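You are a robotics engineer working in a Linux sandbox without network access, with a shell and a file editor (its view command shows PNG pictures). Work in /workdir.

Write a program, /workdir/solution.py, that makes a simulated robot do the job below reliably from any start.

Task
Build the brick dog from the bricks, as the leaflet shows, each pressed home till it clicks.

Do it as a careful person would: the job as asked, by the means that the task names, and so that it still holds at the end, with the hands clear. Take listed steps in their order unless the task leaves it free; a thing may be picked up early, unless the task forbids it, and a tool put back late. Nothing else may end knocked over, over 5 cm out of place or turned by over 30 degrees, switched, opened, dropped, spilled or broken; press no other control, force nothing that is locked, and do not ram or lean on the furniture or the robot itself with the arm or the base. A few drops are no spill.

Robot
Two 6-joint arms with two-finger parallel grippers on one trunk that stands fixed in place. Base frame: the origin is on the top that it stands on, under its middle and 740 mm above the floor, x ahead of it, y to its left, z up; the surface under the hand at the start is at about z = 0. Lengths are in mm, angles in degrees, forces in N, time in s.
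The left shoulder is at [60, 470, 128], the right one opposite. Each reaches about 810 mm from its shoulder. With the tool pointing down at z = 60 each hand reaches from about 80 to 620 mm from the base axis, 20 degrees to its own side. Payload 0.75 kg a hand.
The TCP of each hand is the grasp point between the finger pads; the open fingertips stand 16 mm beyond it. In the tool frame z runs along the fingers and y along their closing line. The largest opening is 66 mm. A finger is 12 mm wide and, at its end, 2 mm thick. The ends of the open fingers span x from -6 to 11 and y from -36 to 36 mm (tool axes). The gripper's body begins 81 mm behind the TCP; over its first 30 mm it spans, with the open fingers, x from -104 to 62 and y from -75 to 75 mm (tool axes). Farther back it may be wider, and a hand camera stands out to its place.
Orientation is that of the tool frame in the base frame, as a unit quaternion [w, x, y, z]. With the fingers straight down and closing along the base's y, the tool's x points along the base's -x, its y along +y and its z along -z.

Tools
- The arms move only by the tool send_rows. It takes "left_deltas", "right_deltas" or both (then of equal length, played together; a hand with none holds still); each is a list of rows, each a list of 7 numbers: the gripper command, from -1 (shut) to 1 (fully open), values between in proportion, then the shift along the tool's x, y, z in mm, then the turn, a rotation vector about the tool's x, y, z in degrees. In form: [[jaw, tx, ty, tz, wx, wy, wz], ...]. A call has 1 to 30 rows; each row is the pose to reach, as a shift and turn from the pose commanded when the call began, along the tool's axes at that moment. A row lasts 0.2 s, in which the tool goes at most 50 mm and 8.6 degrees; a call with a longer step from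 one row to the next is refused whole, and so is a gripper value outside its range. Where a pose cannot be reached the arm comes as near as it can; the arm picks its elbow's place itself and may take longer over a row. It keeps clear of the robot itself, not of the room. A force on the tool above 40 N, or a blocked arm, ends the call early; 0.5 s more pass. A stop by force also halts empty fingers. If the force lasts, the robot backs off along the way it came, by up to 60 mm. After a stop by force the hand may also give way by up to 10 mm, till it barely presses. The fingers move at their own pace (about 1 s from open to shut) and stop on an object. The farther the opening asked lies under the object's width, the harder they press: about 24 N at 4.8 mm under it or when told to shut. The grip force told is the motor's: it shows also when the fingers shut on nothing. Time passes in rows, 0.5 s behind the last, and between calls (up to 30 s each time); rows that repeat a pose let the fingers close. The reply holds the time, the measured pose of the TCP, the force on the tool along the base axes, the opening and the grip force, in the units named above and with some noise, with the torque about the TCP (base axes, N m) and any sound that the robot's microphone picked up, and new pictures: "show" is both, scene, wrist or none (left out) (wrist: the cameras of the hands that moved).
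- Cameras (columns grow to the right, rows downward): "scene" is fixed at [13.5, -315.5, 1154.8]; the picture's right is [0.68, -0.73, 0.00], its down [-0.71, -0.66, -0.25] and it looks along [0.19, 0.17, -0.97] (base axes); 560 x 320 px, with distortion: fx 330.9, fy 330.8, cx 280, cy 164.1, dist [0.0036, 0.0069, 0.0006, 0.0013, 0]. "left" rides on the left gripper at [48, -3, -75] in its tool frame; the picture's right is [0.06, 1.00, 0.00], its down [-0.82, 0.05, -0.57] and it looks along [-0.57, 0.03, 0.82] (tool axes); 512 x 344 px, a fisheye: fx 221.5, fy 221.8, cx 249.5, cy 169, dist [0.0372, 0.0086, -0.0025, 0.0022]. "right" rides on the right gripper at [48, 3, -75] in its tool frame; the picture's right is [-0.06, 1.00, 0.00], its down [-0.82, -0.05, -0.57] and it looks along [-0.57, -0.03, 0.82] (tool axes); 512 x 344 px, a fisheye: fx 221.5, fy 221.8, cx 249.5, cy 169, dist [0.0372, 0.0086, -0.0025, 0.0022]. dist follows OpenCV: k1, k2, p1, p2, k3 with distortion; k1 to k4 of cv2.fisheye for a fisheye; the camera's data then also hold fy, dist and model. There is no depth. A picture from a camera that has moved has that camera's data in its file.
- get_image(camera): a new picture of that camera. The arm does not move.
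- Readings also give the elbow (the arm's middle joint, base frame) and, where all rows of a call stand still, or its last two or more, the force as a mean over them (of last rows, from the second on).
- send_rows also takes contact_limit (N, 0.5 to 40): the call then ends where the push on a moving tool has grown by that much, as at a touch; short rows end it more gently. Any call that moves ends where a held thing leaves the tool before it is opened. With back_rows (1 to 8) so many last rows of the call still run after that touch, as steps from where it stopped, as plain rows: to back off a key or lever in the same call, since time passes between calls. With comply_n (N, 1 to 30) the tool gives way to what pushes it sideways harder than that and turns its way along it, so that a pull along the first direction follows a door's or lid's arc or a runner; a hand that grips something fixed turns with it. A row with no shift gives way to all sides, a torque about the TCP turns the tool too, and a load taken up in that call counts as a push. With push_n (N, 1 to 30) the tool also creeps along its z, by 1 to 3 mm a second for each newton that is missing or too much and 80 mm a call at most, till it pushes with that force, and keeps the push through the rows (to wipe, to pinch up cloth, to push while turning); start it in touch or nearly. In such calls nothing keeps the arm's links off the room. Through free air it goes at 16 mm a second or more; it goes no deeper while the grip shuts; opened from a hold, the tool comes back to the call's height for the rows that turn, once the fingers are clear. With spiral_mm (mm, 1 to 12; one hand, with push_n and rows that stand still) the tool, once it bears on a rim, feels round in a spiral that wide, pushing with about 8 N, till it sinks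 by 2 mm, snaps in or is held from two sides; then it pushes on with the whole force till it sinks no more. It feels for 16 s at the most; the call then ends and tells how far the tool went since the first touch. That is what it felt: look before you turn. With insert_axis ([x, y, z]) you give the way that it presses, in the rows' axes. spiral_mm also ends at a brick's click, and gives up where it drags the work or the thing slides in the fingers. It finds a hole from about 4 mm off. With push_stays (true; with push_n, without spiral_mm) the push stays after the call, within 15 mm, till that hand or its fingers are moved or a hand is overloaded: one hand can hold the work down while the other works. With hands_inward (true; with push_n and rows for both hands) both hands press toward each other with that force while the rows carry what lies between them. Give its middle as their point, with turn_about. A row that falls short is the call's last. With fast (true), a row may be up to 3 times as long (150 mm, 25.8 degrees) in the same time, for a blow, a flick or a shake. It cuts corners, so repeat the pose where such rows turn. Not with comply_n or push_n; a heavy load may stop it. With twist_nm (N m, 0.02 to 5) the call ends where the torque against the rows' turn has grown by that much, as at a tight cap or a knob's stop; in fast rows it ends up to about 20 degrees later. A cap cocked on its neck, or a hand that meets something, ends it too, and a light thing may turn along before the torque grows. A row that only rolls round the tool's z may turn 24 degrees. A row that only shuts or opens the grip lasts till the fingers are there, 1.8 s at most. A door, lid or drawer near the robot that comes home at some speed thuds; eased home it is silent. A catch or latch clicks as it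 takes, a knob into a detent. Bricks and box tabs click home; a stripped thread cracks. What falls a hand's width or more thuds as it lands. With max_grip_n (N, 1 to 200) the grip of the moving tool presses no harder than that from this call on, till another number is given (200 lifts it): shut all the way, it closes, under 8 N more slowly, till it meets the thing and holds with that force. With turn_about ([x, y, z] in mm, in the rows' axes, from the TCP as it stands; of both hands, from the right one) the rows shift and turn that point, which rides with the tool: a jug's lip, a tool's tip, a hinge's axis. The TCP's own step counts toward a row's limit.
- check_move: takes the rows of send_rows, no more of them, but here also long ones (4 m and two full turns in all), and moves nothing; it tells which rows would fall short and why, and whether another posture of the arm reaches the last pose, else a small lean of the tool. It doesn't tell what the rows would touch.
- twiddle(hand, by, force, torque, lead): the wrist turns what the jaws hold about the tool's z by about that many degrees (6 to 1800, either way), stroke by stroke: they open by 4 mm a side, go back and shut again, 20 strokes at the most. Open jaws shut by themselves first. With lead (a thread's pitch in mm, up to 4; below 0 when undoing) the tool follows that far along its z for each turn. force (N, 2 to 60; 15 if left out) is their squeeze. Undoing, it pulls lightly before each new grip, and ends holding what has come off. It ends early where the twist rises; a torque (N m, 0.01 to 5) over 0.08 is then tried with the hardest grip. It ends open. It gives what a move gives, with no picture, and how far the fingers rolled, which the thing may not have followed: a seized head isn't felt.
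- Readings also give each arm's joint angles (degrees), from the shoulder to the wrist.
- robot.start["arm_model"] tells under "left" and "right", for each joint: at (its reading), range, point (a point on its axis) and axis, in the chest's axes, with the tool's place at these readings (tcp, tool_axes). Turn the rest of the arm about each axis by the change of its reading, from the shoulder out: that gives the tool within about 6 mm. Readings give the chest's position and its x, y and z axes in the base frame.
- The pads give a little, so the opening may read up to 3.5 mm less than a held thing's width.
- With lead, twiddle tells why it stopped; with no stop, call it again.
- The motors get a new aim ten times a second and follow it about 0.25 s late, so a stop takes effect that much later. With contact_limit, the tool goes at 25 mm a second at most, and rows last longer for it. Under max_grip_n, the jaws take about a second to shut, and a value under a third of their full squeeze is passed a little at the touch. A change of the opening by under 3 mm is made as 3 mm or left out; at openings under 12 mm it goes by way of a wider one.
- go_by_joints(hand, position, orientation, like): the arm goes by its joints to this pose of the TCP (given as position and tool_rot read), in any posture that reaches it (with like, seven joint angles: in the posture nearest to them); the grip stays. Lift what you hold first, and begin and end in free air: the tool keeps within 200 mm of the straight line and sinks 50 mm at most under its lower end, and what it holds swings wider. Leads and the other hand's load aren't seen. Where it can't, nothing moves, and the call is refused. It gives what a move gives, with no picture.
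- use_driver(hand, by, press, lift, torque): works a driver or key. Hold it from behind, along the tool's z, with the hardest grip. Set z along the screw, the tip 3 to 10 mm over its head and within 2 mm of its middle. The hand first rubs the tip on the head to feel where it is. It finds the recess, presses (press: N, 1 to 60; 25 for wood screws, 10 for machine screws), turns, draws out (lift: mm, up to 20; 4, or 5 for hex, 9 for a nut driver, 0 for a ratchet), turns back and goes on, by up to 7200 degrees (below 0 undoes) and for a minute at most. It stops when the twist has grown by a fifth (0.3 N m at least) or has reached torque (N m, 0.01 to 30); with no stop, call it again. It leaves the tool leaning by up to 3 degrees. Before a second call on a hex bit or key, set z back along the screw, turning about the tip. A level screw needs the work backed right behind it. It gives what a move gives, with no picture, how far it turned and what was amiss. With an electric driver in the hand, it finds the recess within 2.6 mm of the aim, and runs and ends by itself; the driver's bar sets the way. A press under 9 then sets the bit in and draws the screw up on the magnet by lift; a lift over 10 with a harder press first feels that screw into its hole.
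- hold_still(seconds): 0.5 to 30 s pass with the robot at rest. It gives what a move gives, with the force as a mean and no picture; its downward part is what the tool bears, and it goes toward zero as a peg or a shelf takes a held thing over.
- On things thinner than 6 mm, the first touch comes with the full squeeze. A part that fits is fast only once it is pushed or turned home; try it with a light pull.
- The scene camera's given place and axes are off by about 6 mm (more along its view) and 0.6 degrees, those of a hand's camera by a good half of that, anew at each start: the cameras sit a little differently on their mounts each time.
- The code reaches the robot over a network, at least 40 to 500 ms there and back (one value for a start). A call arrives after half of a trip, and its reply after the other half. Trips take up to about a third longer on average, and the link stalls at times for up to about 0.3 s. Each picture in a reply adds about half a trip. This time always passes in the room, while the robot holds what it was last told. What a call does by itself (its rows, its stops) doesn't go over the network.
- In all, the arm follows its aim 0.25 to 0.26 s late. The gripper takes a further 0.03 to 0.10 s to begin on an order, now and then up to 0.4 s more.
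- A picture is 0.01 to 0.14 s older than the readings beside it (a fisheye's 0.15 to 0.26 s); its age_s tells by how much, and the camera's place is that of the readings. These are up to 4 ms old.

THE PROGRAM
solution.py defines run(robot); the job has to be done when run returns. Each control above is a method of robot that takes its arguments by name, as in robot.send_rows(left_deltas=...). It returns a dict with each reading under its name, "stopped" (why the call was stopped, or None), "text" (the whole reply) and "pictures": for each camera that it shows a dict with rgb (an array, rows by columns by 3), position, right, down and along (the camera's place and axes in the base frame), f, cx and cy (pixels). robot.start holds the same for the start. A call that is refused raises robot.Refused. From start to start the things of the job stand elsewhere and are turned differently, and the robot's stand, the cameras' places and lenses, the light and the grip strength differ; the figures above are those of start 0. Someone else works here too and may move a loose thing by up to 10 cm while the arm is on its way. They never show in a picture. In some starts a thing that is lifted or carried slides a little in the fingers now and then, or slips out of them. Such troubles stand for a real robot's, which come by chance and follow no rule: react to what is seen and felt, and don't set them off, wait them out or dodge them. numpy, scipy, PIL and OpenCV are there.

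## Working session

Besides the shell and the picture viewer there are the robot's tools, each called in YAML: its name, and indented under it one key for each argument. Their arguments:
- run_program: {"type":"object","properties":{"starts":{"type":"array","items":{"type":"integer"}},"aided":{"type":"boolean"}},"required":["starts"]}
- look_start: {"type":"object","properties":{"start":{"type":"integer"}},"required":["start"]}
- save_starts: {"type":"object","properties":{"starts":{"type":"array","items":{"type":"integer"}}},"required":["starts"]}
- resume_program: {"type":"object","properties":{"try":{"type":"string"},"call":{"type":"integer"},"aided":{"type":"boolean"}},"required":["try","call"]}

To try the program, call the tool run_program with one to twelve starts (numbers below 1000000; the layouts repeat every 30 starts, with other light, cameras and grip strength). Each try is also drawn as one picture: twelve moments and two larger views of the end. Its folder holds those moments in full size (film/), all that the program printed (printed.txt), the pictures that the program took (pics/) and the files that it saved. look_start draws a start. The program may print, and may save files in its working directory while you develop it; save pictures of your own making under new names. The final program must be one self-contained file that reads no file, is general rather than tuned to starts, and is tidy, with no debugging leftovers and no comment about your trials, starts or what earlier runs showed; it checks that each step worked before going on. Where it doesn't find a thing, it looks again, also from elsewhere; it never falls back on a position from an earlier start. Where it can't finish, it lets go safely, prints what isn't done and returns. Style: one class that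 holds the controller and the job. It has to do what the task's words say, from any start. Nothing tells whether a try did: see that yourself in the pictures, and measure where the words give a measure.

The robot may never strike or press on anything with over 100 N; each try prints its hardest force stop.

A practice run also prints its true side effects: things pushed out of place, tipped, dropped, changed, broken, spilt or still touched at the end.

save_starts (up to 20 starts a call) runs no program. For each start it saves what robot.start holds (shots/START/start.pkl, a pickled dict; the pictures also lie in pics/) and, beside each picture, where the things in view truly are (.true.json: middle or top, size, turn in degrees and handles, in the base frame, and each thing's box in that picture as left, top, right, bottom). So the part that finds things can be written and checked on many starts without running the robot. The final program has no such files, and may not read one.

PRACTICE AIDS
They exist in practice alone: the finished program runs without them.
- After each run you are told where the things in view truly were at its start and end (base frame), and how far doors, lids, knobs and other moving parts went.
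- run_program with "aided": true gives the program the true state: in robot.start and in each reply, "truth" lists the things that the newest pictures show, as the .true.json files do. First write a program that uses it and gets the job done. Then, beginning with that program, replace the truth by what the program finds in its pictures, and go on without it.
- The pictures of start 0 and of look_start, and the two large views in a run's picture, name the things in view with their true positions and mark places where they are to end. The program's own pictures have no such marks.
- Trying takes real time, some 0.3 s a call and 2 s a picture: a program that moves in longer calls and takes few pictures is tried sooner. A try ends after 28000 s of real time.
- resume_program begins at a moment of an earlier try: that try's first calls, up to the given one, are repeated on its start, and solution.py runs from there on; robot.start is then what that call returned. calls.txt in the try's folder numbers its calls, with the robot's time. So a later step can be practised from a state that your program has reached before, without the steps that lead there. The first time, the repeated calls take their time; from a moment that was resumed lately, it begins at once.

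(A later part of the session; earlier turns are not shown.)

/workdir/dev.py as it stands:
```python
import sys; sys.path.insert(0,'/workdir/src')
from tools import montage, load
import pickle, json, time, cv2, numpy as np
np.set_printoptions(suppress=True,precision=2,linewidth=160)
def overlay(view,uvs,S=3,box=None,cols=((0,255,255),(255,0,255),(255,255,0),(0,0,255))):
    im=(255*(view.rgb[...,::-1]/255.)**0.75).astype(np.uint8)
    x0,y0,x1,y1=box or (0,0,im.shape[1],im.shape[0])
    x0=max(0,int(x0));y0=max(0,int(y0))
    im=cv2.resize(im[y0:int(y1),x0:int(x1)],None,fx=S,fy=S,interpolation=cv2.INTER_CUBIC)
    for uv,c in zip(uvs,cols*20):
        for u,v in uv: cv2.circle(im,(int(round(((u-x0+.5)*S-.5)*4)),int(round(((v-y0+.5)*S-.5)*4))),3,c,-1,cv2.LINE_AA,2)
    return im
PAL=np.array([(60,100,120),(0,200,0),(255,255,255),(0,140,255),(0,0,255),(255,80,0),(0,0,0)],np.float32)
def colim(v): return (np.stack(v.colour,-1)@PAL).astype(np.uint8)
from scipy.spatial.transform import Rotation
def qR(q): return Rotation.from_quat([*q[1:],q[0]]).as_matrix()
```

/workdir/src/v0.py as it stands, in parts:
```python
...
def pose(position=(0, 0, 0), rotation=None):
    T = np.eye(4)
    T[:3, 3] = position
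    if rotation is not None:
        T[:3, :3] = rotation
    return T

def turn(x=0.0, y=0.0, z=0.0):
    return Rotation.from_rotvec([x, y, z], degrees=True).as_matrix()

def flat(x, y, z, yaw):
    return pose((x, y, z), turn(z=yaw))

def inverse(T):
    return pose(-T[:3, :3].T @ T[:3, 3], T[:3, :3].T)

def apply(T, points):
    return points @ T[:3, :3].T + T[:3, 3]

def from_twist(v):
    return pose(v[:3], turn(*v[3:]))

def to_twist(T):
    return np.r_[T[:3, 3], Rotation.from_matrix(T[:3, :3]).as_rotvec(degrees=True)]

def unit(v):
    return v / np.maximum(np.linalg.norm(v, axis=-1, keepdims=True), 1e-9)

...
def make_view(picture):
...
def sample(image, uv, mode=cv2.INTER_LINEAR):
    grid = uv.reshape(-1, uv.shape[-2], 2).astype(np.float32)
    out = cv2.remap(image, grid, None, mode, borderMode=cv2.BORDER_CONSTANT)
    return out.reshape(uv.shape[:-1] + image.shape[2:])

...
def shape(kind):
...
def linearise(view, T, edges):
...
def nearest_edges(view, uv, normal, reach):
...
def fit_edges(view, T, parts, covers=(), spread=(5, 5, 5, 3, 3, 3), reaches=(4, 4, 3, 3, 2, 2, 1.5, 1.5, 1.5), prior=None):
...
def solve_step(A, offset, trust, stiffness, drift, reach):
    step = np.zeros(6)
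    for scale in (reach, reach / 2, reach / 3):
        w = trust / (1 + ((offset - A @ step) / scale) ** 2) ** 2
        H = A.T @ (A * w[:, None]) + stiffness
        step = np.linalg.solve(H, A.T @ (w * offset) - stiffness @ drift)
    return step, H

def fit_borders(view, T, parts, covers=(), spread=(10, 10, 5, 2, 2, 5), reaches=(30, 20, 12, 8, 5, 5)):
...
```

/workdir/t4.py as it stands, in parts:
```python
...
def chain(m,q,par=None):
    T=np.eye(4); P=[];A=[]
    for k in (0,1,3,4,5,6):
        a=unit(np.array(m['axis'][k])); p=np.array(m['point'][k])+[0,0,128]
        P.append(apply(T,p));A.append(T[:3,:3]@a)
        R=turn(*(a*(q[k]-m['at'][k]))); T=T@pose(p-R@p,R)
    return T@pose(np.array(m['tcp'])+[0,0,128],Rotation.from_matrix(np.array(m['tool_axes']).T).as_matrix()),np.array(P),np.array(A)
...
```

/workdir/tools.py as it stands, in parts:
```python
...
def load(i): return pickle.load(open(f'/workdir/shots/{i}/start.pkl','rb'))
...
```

```bash
cd /workdir; cat > src/k0.py <<'E'

JOINTS = [0, 1, 3, 4, 5, 6]
OPENING = 66.0
DOWN = np.diag([-1.0, 1.0, -1.0])

def quaternion_pose(position, q):
    return pose(position, Rotation.from_quat([q[1], q[2], q[3], q[0]]).as_matrix())

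def heading(T):
    return np.degrees(np.arctan2(T[1, 0], T[0, 0]))

def wrap(angle, period=360.0):
    return (angle + period / 2) % period - period / 2

def make_chain(data, chest):
    points = apply(chest, np.array(data['point'], float)[JOINTS])
    axes = unit(np.array(data['axis'], float)[JOINTS] @ chest[:3, :3].T)
    crosses = np.array([np.cross(np.eye(3), a) for a in axes])
    tool = chest @ pose(data['tcp'], Rotation.from_matrix(np.array(data['tool_axes'], float).T).as_matrix())
    return Record(points=points, axes=axes, crosses=crosses, tool=tool, shoulder=points[1],
                  at=np.array(data['at'], float)[JOINTS], limits=np.array(data['range'], float)[JOINTS])

def forward(chain, q):
    R, p, points, axes = np.eye(3), np.zeros(3), np.empty((6, 3)), np.empty((6, 3))
    for k, angle in enumerate(np.radians(q - chain.at)):
        points[k], axes[k] = R @ chain.points[k] + p, R @ chain.axes[k]
        R = R @ (np.eye(3) + np.sin(angle) * chain.crosses[k] + (1 - np.cos(angle)) * chain.crosses[k] @ chain.crosses[k])
        p = points[k] - R @ chain.points[k]
    T = pose(p, R) @ chain.tool
    return T, np.vstack([np.cross(axes, T[:3, 3] - points).T * np.pi / 180, axes.T])

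def pose_gap(target, T):
    return np.r_[target[:3, 3] - T[:3, 3], Rotation.from_matrix(target[:3, :3] @ T[:3, :3].T).as_rotvec(degrees=True)]

def solve_joints(chain, target, seed=None):
    if seed is None:
        def bearing(T):
            return np.degrees(np.arctan2(*(T[:3, 3] - chain.shoulder)[1::-1]))
        seed = np.array([chain.at[0], 0, 90, 0, 90, 0.0])
        seed[0] = wrap(seed[0] + (bearing(target) - bearing(chain.tool)) * chain.axes[0, 2])
        T, J = forward(chain, seed)
        seed[5] = wrap(heading(target) - heading(T)) * np.sign(J[5, 5])
    q = np.array(seed, float)
    for _ in range(30):
        T, J = forward(chain, q)
        gap = pose_gap(target, T)
        if np.abs(gap).max() < 0.002:
            return q
        step = np.linalg.solve(J.T @ J + 1e-4 * np.eye(6), J.T @ gap)
        q += step * min(1.0, 20 / np.abs(step).max())
    return None
E
cat > src/e0.py <<'E'
import pickle
class X:
    def __init__(s,robot):
        s.r=robot; s.last=robot.start; s.log=[]
        chest=pose(s.last['chest position'],np.array(s.last['chest axes']).T)
        s.arms={h:Record(chain=make_chain(s.last['arm_model'][h],chest),jaw=1.0,cmd=None) for h in('left','right')}
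        s.read(s.last)
    def read(s,r,**info):
        s.last=r; s.log.append(dict(reply=r,**info))
        for h,a in s.arms.items():
            a.read=quaternion_pose(r[h+'_position'],r[h+'_tool_rot']); a.width=r[h+'_grip_width']; a.force=np.array(r[h+'_wrist_force'])
            q=np.array(r[h+'_joint angles'])[JOINTS]; a.q=solve_joints(a.chain,a.read,q)
            if a.q is None: a.q=q
        return r
    def sync(s,h,T,**info):
        a=s.arms[h]; q=solve_joints(a.chain,T); x=Rotation.from_matrix(T[:3,:3]).as_quat()
        r=s.r.go_by_joints(hand=h,position=T[:3,3].tolist(),orientation=[float(x[3]),*x[:3].tolist()],like=np.insert(q,2,0).tolist())
        a.cmd=T; return s.read(r,hand=h,cmd=T,**info)
    def rows(s,h,Ts,tag=None,**kw):
        a=s.arms[h]; back=inverse(a.cmd)
        r=s.r.send_rows(**{h+'_deltas':[[a.jaw,*to_twist(back@T).tolist()] for T in Ts]},**kw)
        a.cmd=Ts[-1]; return s.read(r,hand=h,cmd=a.cmd,tag=tag)
    def line(s,h,T,step=30,hold=1,**kw):
        a=s.arms[h]; v=to_twist(inverse(a.cmd)@T); n=int(max(1,np.ceil(np.linalg.norm(v[:3])/step),np.ceil(np.linalg.norm(v[3:])/7)))
        return s.rows(h,[a.cmd@from_twist(v*k/n) for k in range(1,n+1)]+[T]*hold,**kw)
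    def save(s): pickle.dump(s.log,open('log.pkl','wb'))
def down(x,y,z,yaw): return pose((x,y,z),turn(z=yaw)@DOWN)
E
cat src/v0.py src/k0.py src/e0.py > solution.py; cat >> solution.py <<'E'
def run(robot):
    x=X(robot); rng=np.random.default_rng(1)
    x.sync('left',down(250,400,220,0))
    for h,s in(('right',-1),('left',1)):
        for P in [(350,40),(400,150),(280,20),(170,120),(180,240),(300,250),(400,330),(300,400 if s>0 else 520),(250,300),(330,100)]:
            for k in range(3):
                p=np.array([P[0],s*P[1],[75,110,160][k]])
                az=np.degrees(np.arctan2(p[1]-s*470,p[0]-60))
                yaw=az+rng.uniform(-130,130)
                if P[0]>340: yaw=rng.uniform(-60,60)
                try:
                    T=down(*(p+[0,0,50 if k==0 else 20]),yaw)
                    if solve_joints(x.arms[h].chain,T) is None: continue
                    x.sync(h,T); x.line(h,down(*(p+rng.uniform(-15,15,3)+[0,0,30*(k==1)]),yaw),hold=3,show='wrist',tag='v')
                except robot.Refused as e: print(e)
        x.sync(h,down(250,s*450,220,0))
    x.save()
E
```

```text
(no output)
```

run_program:
  starts: [0,6]
  aided: true

```text
start 0: the program ran to its end; ended at 205 s after 123 calls; force stops 0; side effects: none; picture: runs/008_start0/film.png
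truly, at the start (base frame, mm): green base plate middle [302.0, -206.0, 5.0], turned 89.0 degrees; white two-by-four brick middle [417.0, -166.0, 12.0], turned 79.0 degrees; white two-by-four brick middle [180.0, -271.0, 12.0], turned 28.0 degrees; red round brick middle [248.0, -575.0, 12.0], turned -33.0 degrees; orange two-by-two brick middle [161.0, -353.0, 12.0], turned -154.0 degrees; orange two-by-two brick middle [300.0, -417.0, 12.0], turned 51.0 degrees; white two-by-eight brick middle [100.0, -116.0, 12.0], turned 19.0 degrees; orange two-by-two brick middle [314.0, -637.0, 12.0], turned -177.0 degrees; black two-by-three brick middle [162.0, 131.0, 12.0], turned 53.0 degrees; orange two-by-three brick middle [327.0, -61.0, 12.0], turned 41.0 degrees; orange two-by-two sloped brick middle [240.0, 117.0, 12.0], turned 65.0 degrees; blue two-by-three building plate middle [389.0, -401.0, 5.0], turned -170.0 degrees; white one-by-two brick middle [303.0, 122.0, 12.0], turned -92.0 degrees; white two-by-four brick middle [423.0, -288.0, 12.0], turned -121.0 degrees; orange two-by-four brick middle [282.0, 270.0, 12.0], turned 83.0 degrees; black round plate middle [178.0, -500.0, 5.0], turned 95.0 degrees
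truly, at the end (base frame, mm): green base plate middle [302.0, -206.0, 5.0], turned 89.0 degrees; white two-by-four brick middle [417.0, -166.0, 12.0], turned 79.0 degrees; white two-by-four brick middle [180.0, -271.0, 12.0], turned 28.0 degrees; red round brick middle [248.0, -575.0, 12.0], turned -33.0 degrees; orange two-by-two brick middle [161.0, -353.0, 12.0], turned -154.0 degrees; orange two-by-two brick middle [300.0, -417.0, 12.0], turned 51.0 degrees; white two-by-eight brick middle [100.0, -116.0, 12.0], turned 19.0 degrees; orange two-by-two brick middle [314.0, -637.0, 12.0], turned -177.0 degrees; black two-by-three brick middle [162.0, 131.0, 12.0], turned 53.0 degrees; orange two-by-three brick middle [327.0, -61.0, 12.0], turned 41.0 degrees; orange two-by-two sloped brick middle [240.0, 117.0, 12.0], turned 65.0 degrees; blue two-by-three building plate middle [389.0, -401.0, 5.0], turned -170.0 degrees; white one-by-two brick middle [303.0, 122.0, 12.0], turned -92.0 degrees; white two-by-four brick middle [423.0, -288.0, 12.0], turned -121.0 degrees; orange two-by-four brick middle [282.0, 270.0, 12.0], turned 83.0 degrees; black round plate middle [178.0, -500.0, 5.0], turned 95.0 degrees

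start 6: the program ran to its end; ended at 203 s after 123 calls; force stops 0; side effects: none; picture: runs/008_start6/film.png
truly, at the start (base frame, mm): green base plate middle [311.0, -112.0, 5.0], turned -88.0 degrees; white two-by-four brick middle [471.0, -307.0, 12.0], turned -94.0 degrees; white two-by-four brick middle [507.0, -454.0, 12.0], turned -38.0 degrees; red round brick middle [244.0, -517.0, 12.0], turned 116.0 degrees; orange two-by-two brick middle [352.0, -245.0, 12.0], turned -110.0 degrees; orange two-by-two brick middle [405.0, -504.0, 12.0], turned -49.0 degrees; white two-by-eight brick middle [405.0, 107.0, 12.0], turned -111.0 degrees; orange two-by-two brick middle [463.0, -63.0, 12.0], turned 41.0 degrees; black two-by-three brick middle [178.0, 12.0, 12.0], turned 96.0 degrees; orange two-by-three brick middle [319.0, 41.0, 12.0], turned -109.0 degrees; orange two-by-two sloped brick middle [303.0, 345.0, 12.0], turned -16.0 degrees; blue two-by-three building plate middle [281.0, -265.0, 5.0], turned 120.0 degrees; white one-by-two brick middle [392.0, -30.0, 12.0], turned 56.0 degrees; white two-by-four brick middle [282.0, -366.0, 12.0], turned 112.0 degrees; orange two-by-four brick middle [568.0, 195.0, 12.0], turned 79.0 degrees; black round plate middle [157.0, -190.0, 5.0], turned -128.0 degrees
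truly, at the end (base frame, mm): green base plate middle [311.0, -112.0, 5.0], turned -88.0 degrees; white two-by-four brick middle [471.0, -307.0, 12.0], turned -94.0 degrees; white two-by-four brick middle [507.0, -454.0, 12.0], turned -38.0 degrees; red round brick middle [244.0, -517.0, 12.0], turned 116.0 degrees; orange two-by-two brick middle [352.0, -245.0, 12.0], turned -110.0 degrees; orange two-by-two brick middle [405.0, -504.0, 12.0], turned -49.0 degrees; white two-by-eight brick middle [405.0, 107.0, 12.0], turned -111.0 degrees; orange two-by-two brick middle [463.0, -63.0, 12.0], turned 41.0 degrees; black two-by-three brick middle [178.0, 12.0, 12.0], turned 96.0 degrees; orange two-by-three brick middle [319.0, 41.0, 12.0], turned -109.0 degrees; orange two-by-two sloped brick middle [303.0, 345.0, 12.0], turned -16.0 degrees; blue two-by-three building plate middle [281.0, -265.0, 5.0], turned 120.0 degrees; white one-by-two brick middle [392.0, -30.0, 12.0], turned 56.0 degrees; white two-by-four brick middle [282.0, -366.0, 12.0], turned 112.0 degrees; orange two-by-four brick middle [568.0, 195.0, 12.0], turned 79.0 degrees; black round plate middle [157.0, -190.0, 5.0], turned -128.0 degrees
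```

```bash
cd /workdir; python3 - <<'E'
s=open('src/v0.py').read()
s=s.replace("from scipy.spatial.transform","from scipy.spatial import ConvexHull\nfrom scipy.spatial.transform")
s+='''
TIP_FRONT, TIP_BACK, TIP_OUTER = (8.0, -0.07, 16.0), (-1.8, -0.07, 16.0), (8.0, 1.6, 16.0)
ROOT_BACK, ROOT_OUTER = (-27.7, 7.1, -55.0), (18.0, 24.3, -35.0)
FINGER_HULLS = (
    [(8.6, 0.1, 16.6), (-2.6, 0.1, 16.6), (8.6, 2.3, 16.6), (-2.6, 2.3, 16.6), (-29, 6.5, -55), (23, 3, -48), (21, 31, -48), (-29, 40, -55)],
    [(x, y, z) for x, z in ((17, -27), (31, -34), (40, -60), (-30, -60)) for y in (4, 90)],
)

@lru_cache(None)
def finger_shapes():
    shapes = []
    for corners in FINGER_HULLS:
        for side in (-1, 1):
            faces = np.unique(ConvexHull(np.array(corners, float) * [1, side, 1]).equations.round(5), axis=0)
            shapes.append((Record(planes=faces * [1, 1, 1, -1], studs=(), colour='finger'), side))
    return shapes

def finger_covers(tool, width):
    return [(s, tool @ pose((0, side * width / 2, 0))) for s, side in finger_shapes()]

def fit_fingers(view, T, width):
    lines = [line(TIP_FRONT, TIP_BACK, 0.4)]
    for tip, root in ((TIP_BACK, ROOT_BACK), (TIP_OUTER, ROOT_OUTER)):
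        lines.append(line(tip, np.add(tip, 0.8 * np.subtract(root, tip))))
    points, tangents = (np.vstack([l[k] for l in lines]) for k in (0, 1))
    points = points + [0, width / 2, 0]
    edges = Record(points=np.vstack([points, points * [1, -1, 1]]), tangents=np.vstack([tangents, tangents * [1, -1, 1]]))
    stiffness, fits = np.diag(1 / np.array([8, 8, 8, 0.3, 0.3, 0.3]) ** 2), []
    for shift in [(x, y, z) for x in (-5, 0, 5) for y in (-3, 3) for z in (-7, 0, 7)]:
        guess = T @ pose(shift)
        for reach in (10, 10, 8, 6, 4, 3, 2, 2, 1.5):
            uv, normal, A, _ = linearise(view, guess, edges)
            offset, trust = nearest_edges(view, uv, normal, reach)
            step, _ = solve_step(A, offset, trust, stiffness, to_twist(inverse(T) @ guess), reach)
            guess = guess @ from_twist(step)
        fits.append(Record(T=guess, match=float(np.mean(trust * np.exp(-0.5 * ((offset - A @ step) / 0.5) ** 2)))))
    return max(fits, key=lambda f: f.match)
'''
open('src/v0.py','w').write(s)
E
cat >> dev.py <<'E'
NAMES={'green base plate':'base','white two-by-four brick':'white 2x4','red round brick':'red round','orange two-by-two brick':'orange 2x2','white two-by-eight brick':'white 2x8','black two-by-three brick':'black 2x3','orange two-by-three brick':'orange 2x3','orange two-by-two sloped brick':'orange slope','blue two-by-three building plate':'blue plate','white one-by-two brick':'white 1x2','orange two-by-four brick':'orange 2x4','black round plate':'black round','black two-by-two sloped brick':'black slope'}
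def truth(i):
    T={}
    for c in ['scene','left','right']:
        for t in json.load(open(f'/workdir/shots/{i%30}/pics/000_{c}.true.json'))['things']: T[(t['name'],tuple(t['centre']))]=t
    return [(NAMES[t['name']],t['centre'],t['yaw']) for t in T.values()]
E
cat > t8.py <<'E'
from dev import *
exec(open('src/v0.py').read()+open('src/k0.py').read())
out={}
for st in(0,6):
    L=pickle.load(open(f'runs/008_start{st}/log.pkl','rb')); s0=L[0]['reply']
    parts=[(shape(k),flat(c[0],c[1],0,y+(90 if k=='white 1x2' else 0))) for k,c,y in truth(st) if k!='orange slope']
    for h in('right','left'):
        v=make_view(s0['pictures'][h]); N=inverse(quaternion_pose(s0[h+'_position'],s0[h+'_tool_rot']))@v.camera
        f=fit_fingers(v,inverse(N),s0[h+'_grip_width']); M=inverse(f.T); print(st,h,'mount',to_twist(N@f.T),round(f.match,2))
        chain=make_chain(s0['arm_model'][h],pose((0,0,128))); D=[]
        for l in L:
            if l.get('tag')!='v' or l['hand']!=h: continue
            r=l['reply']; v=make_view(r['pictures'][h]); tool=v.camera@inverse(N); best=None
            for g in ([np.zeros(6)] if not D else [D[-1]['err'],np.zeros(6)]):
                guess=pose(tool[:3,3]+g[:3],turn(*g[3:])@tool[:3,:3]); T=inverse(guess@M)
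                near=[p for p in parts if np.linalg.norm(p[1][:2,3]-tool[:2,3])<260]
                cov=finger_covers(guess,66)
                # recentre on tool
                C=pose(tool[:3,3]*[1,1,0]); Ci=inverse(C); near=[(a,Ci@b) for a,b in near]; cov=[(a,Ci@b) for a,b in cov]
                b=fit_borders(v,T@C,near,cov,spread=(10,10,10,4,4,4),reaches=(25,25,20,15,10,8,5,5))
                cov=finger_covers(inverse(b.T)@inverse(M),66)
                f=fit_edges(v,b.T,near,cov,spread=(20,20,20,9,9,9))
                if best is None or f.match>best.match: best=f
            true=C@inverse(best.T)@inverse(M); q=solve_joints(chain,tool,np.array(r[h+'_joint angles'])[JOINTS])
            if best.match>.25: D.append(dict(err=pose_gap(true,tool),q=q,true=true,tool=tool,match=best.match,n=len(best.uv),F=np.array(r[h+'_wrist_force']),e=solve_joints(chain,l['cmd'],q)-q))
        out[st,h]=(chain,D); print(len(D))
        if st==0:
          for d in D[::3]: print(d['tool'][:3,3].round(),round(heading(d['tool'])),d['err'],round(d['match'],2),d['n'])
pickle.dump(out,open('tmp/cal.pkl','wb'))
E
python3 t8.py
```

```text
0 right mount [ 1.89  1.76  2.35  0.01 -0.06 -0.02] 0.93
30
[341. -29.  66.] -126 [ 1.88 -6.16  2.16 -1.72 -0.67  3.48] 0.67 613
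[ 396. -159.   66.] 136 [ 2.51 -3.75  0.5  -2.57  0.65  3.61] 0.66 2216
[270. -17.  81.] -112 [ 3.35 -6.39  0.01 -2.36 -0.98  3.47] 0.7 856
[ 163. -110.   73.] -83 [ 5.88 -9.01 -4.14 -1.4  -2.19  4.39] 0.44 1733
[ 167. -230.   85.] 162 [ 6.2  -5.01  0.37 -2.9  -0.42  3.97] 0.57 2646
[ 304. -242.   87.] 149 [ 3.03 -3.86  1.02 -2.7   0.48  3.91] 0.66 2965
[ 404. -338.   82.] -133 [ 0.46 -2.89  1.07 -2.4   1.57  3.89] 0.67 1645
[ 293. -518.   62.] 40 [ 0.74 -0.16  1.21 -1.34  2.48  4.13] 0.63 516
[ 250. -307.   90.] -179 [ 2.79 -4.56  0.53 -2.66  0.55  3.93] 0.63 2137
[ 335. -101.   76.] -147 [ 2.67 -4.64  0.18 -2.85  0.09  3.73] 0.65 1730
0 left mount [ 2.21 -1.25 -9.19  0.14 -0.09  0.02] 0.94Traceback (most recent call last):
  File "/workdir/t8.py", line 22, in <module>
    f=fit_edges(v,b.T,near,cov,spread=(20,20,20,9,9,9))
  File "<string>", line 273, in fit_edges
  File "<string>", line 258, in nearest_edges
  File "<string>", line 251, in edge_strength
  File "<string>", line 147, in sample
cv2.error: OpenCV(4.12.0) /io/opencv/modules/imgproc/src/imgwarp.cpp:1703: error: (-215:Assertion failed) !_map1.empty() in function 'remap'
```

```bash
cd /workdir; python3 - <<'E'
s=open('src/v0.py').read()
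s=s.replace("    grid = uv.reshape(-1","    if uv.size == 0:\n        return np.zeros(uv.shape[:-1] + image.shape[2:], image.dtype)\n    grid = uv.reshape(-1")
open('src/v0.py','w').write(s)
E
sed -i 's/if st==0:/if 0:/' t8.py; python3 t8.py 2>&1 | grep -v Warn; cat > t9.py <<'E'
from dev import *
exec(open('src/v0.py').read()+open('src/k0.py').read())
from scipy.optimize import least_squares
out=pickle.load(open('tmp/cal.pkl','rb'))
def lever(chain,q):
    T,J=forward(chain,q); return J[2]*180/np.pi/400
for key,(chain,D) in out.items():
    D=[d for d in D if d['match']>.45 and d['n']>700]
    print(key,len(D),'raw sd',np.std([d['err'] for d in D],0))
    ec=np.array([d['e'] for d in D]); 
    for name,use in [('off',[1,0,0,0,0,0]),('off+sag',[1,1,0,0,0,0]),('+mount',[1,1,1,0,0,0]),('+base',[1,1,1,1,0,0]),('+backlash',[1,1,1,1,1,0]),('+scale',[1,1,1,1,1,1])]:
        sig=np.concatenate([np.full(6,s*u+1e-6) if np.isscalar(s) else np.array(s)*u+1e-6 for s,u in zip([5,[0,1,1,0,0,0],[1,1,1,.3,.3,3],[5,5,5,1,1,1],.5,1],use)])
        def res(p):
            r=[]
            for d in D:
                q=d['q']+p[:6]+p[6:12]*lever(chain,d['q'])+p[24:30]*np.tanh((d['e']-[0,-.8,-.38,0,0,0])*8)+p[30:36]*(d['q']-[0,0,90,0,90,0])/60
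                T=from_twist(p[18:24])@forward(chain,q)[0]@from_twist(p[12:18])
                r.append(pose_gap(d['true'],T)/[.5,.5,.5,.2,.2,.2])
            return np.r_[np.concatenate(r),p/sig]
        s=least_squares(lambda z:res(z*sig),np.zeros(36),loss='soft_l1'); R=s.fun[:-36].reshape(-1,6)*[.5,.5,.5,.2,.2,.2]; p=(s.x*sig).reshape(6,6)
        print('  ',name,'rms',np.sqrt((R**2).mean(0)),*([p[0],p[1][1:3]] if name=='off+sag' else p[2:] if name=='+scale' else []))
E
python3 t9.py
```

```text
  return _methods._mean(a, axis=axis, dtype=dtype,
  ret = ret.dtype.type(ret / rcount)
0 right mount [ 1.89  1.76  2.35  0.01 -0.06 -0.02] 0.93
30
0 left mount [ 2.21 -1.25 -9.19  0.14 -0.09  0.02] 0.94
27
6 right mount [ 4.85 -3.04 -4.29  0.14 -0.05  0.02] 0.95
30
6 left mount [-4.84 -2.89  4.42  0.08 -0.18  0.26] 0.93
Traceback (most recent call last):
  File "/workdir/t8.py", line 20, in <module>
    b=fit_borders(v,T@C,near,cov,spread=(10,10,10,4,4,4),reaches=(25,25,20,15,10,8,5,5))
  File "<string>", line 332, in fit_borders
  File "<string>", line 299, in colour_borders
  File "<string>", line 232, in visible_edges
ValueError: need at least one array to concatenateTraceback (most recent call last):
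  File "/workdir/t9.py", line 4, in <module>
    out=pickle.load(open('tmp/cal.pkl','rb'))
                    ~~~~^^^^^^^^^^^^^^^^^^^^
FileNotFoundError: [Errno 2] No such file or directory: 'tmp/cal.pkl'
```

```bash
cd /workdir && ls && wc -l src/*.py *.py
```

```text
dev.py
explib.py
pics
rect.py
runs
shots
solution.py
src
start0
t1.py
t2.py
t3.py
t4.py
t5.py
t6.py
t7.py
t8.py
t9.py
tmp
tools.py
   27 src/e0.py
   51 src/k0.py
  376 src/v0.py
   22 dev.py
   37 explib.py
   21 rect.py
  431 solution.py
   16 t1.py
   33 t2.py
    6 t3.py
   41 t4.py
   17 t5.py
   26 t6.py
   52 t7.py
   29 t8.py
   21 t9.py
   23 tools.py
 1229 total
```

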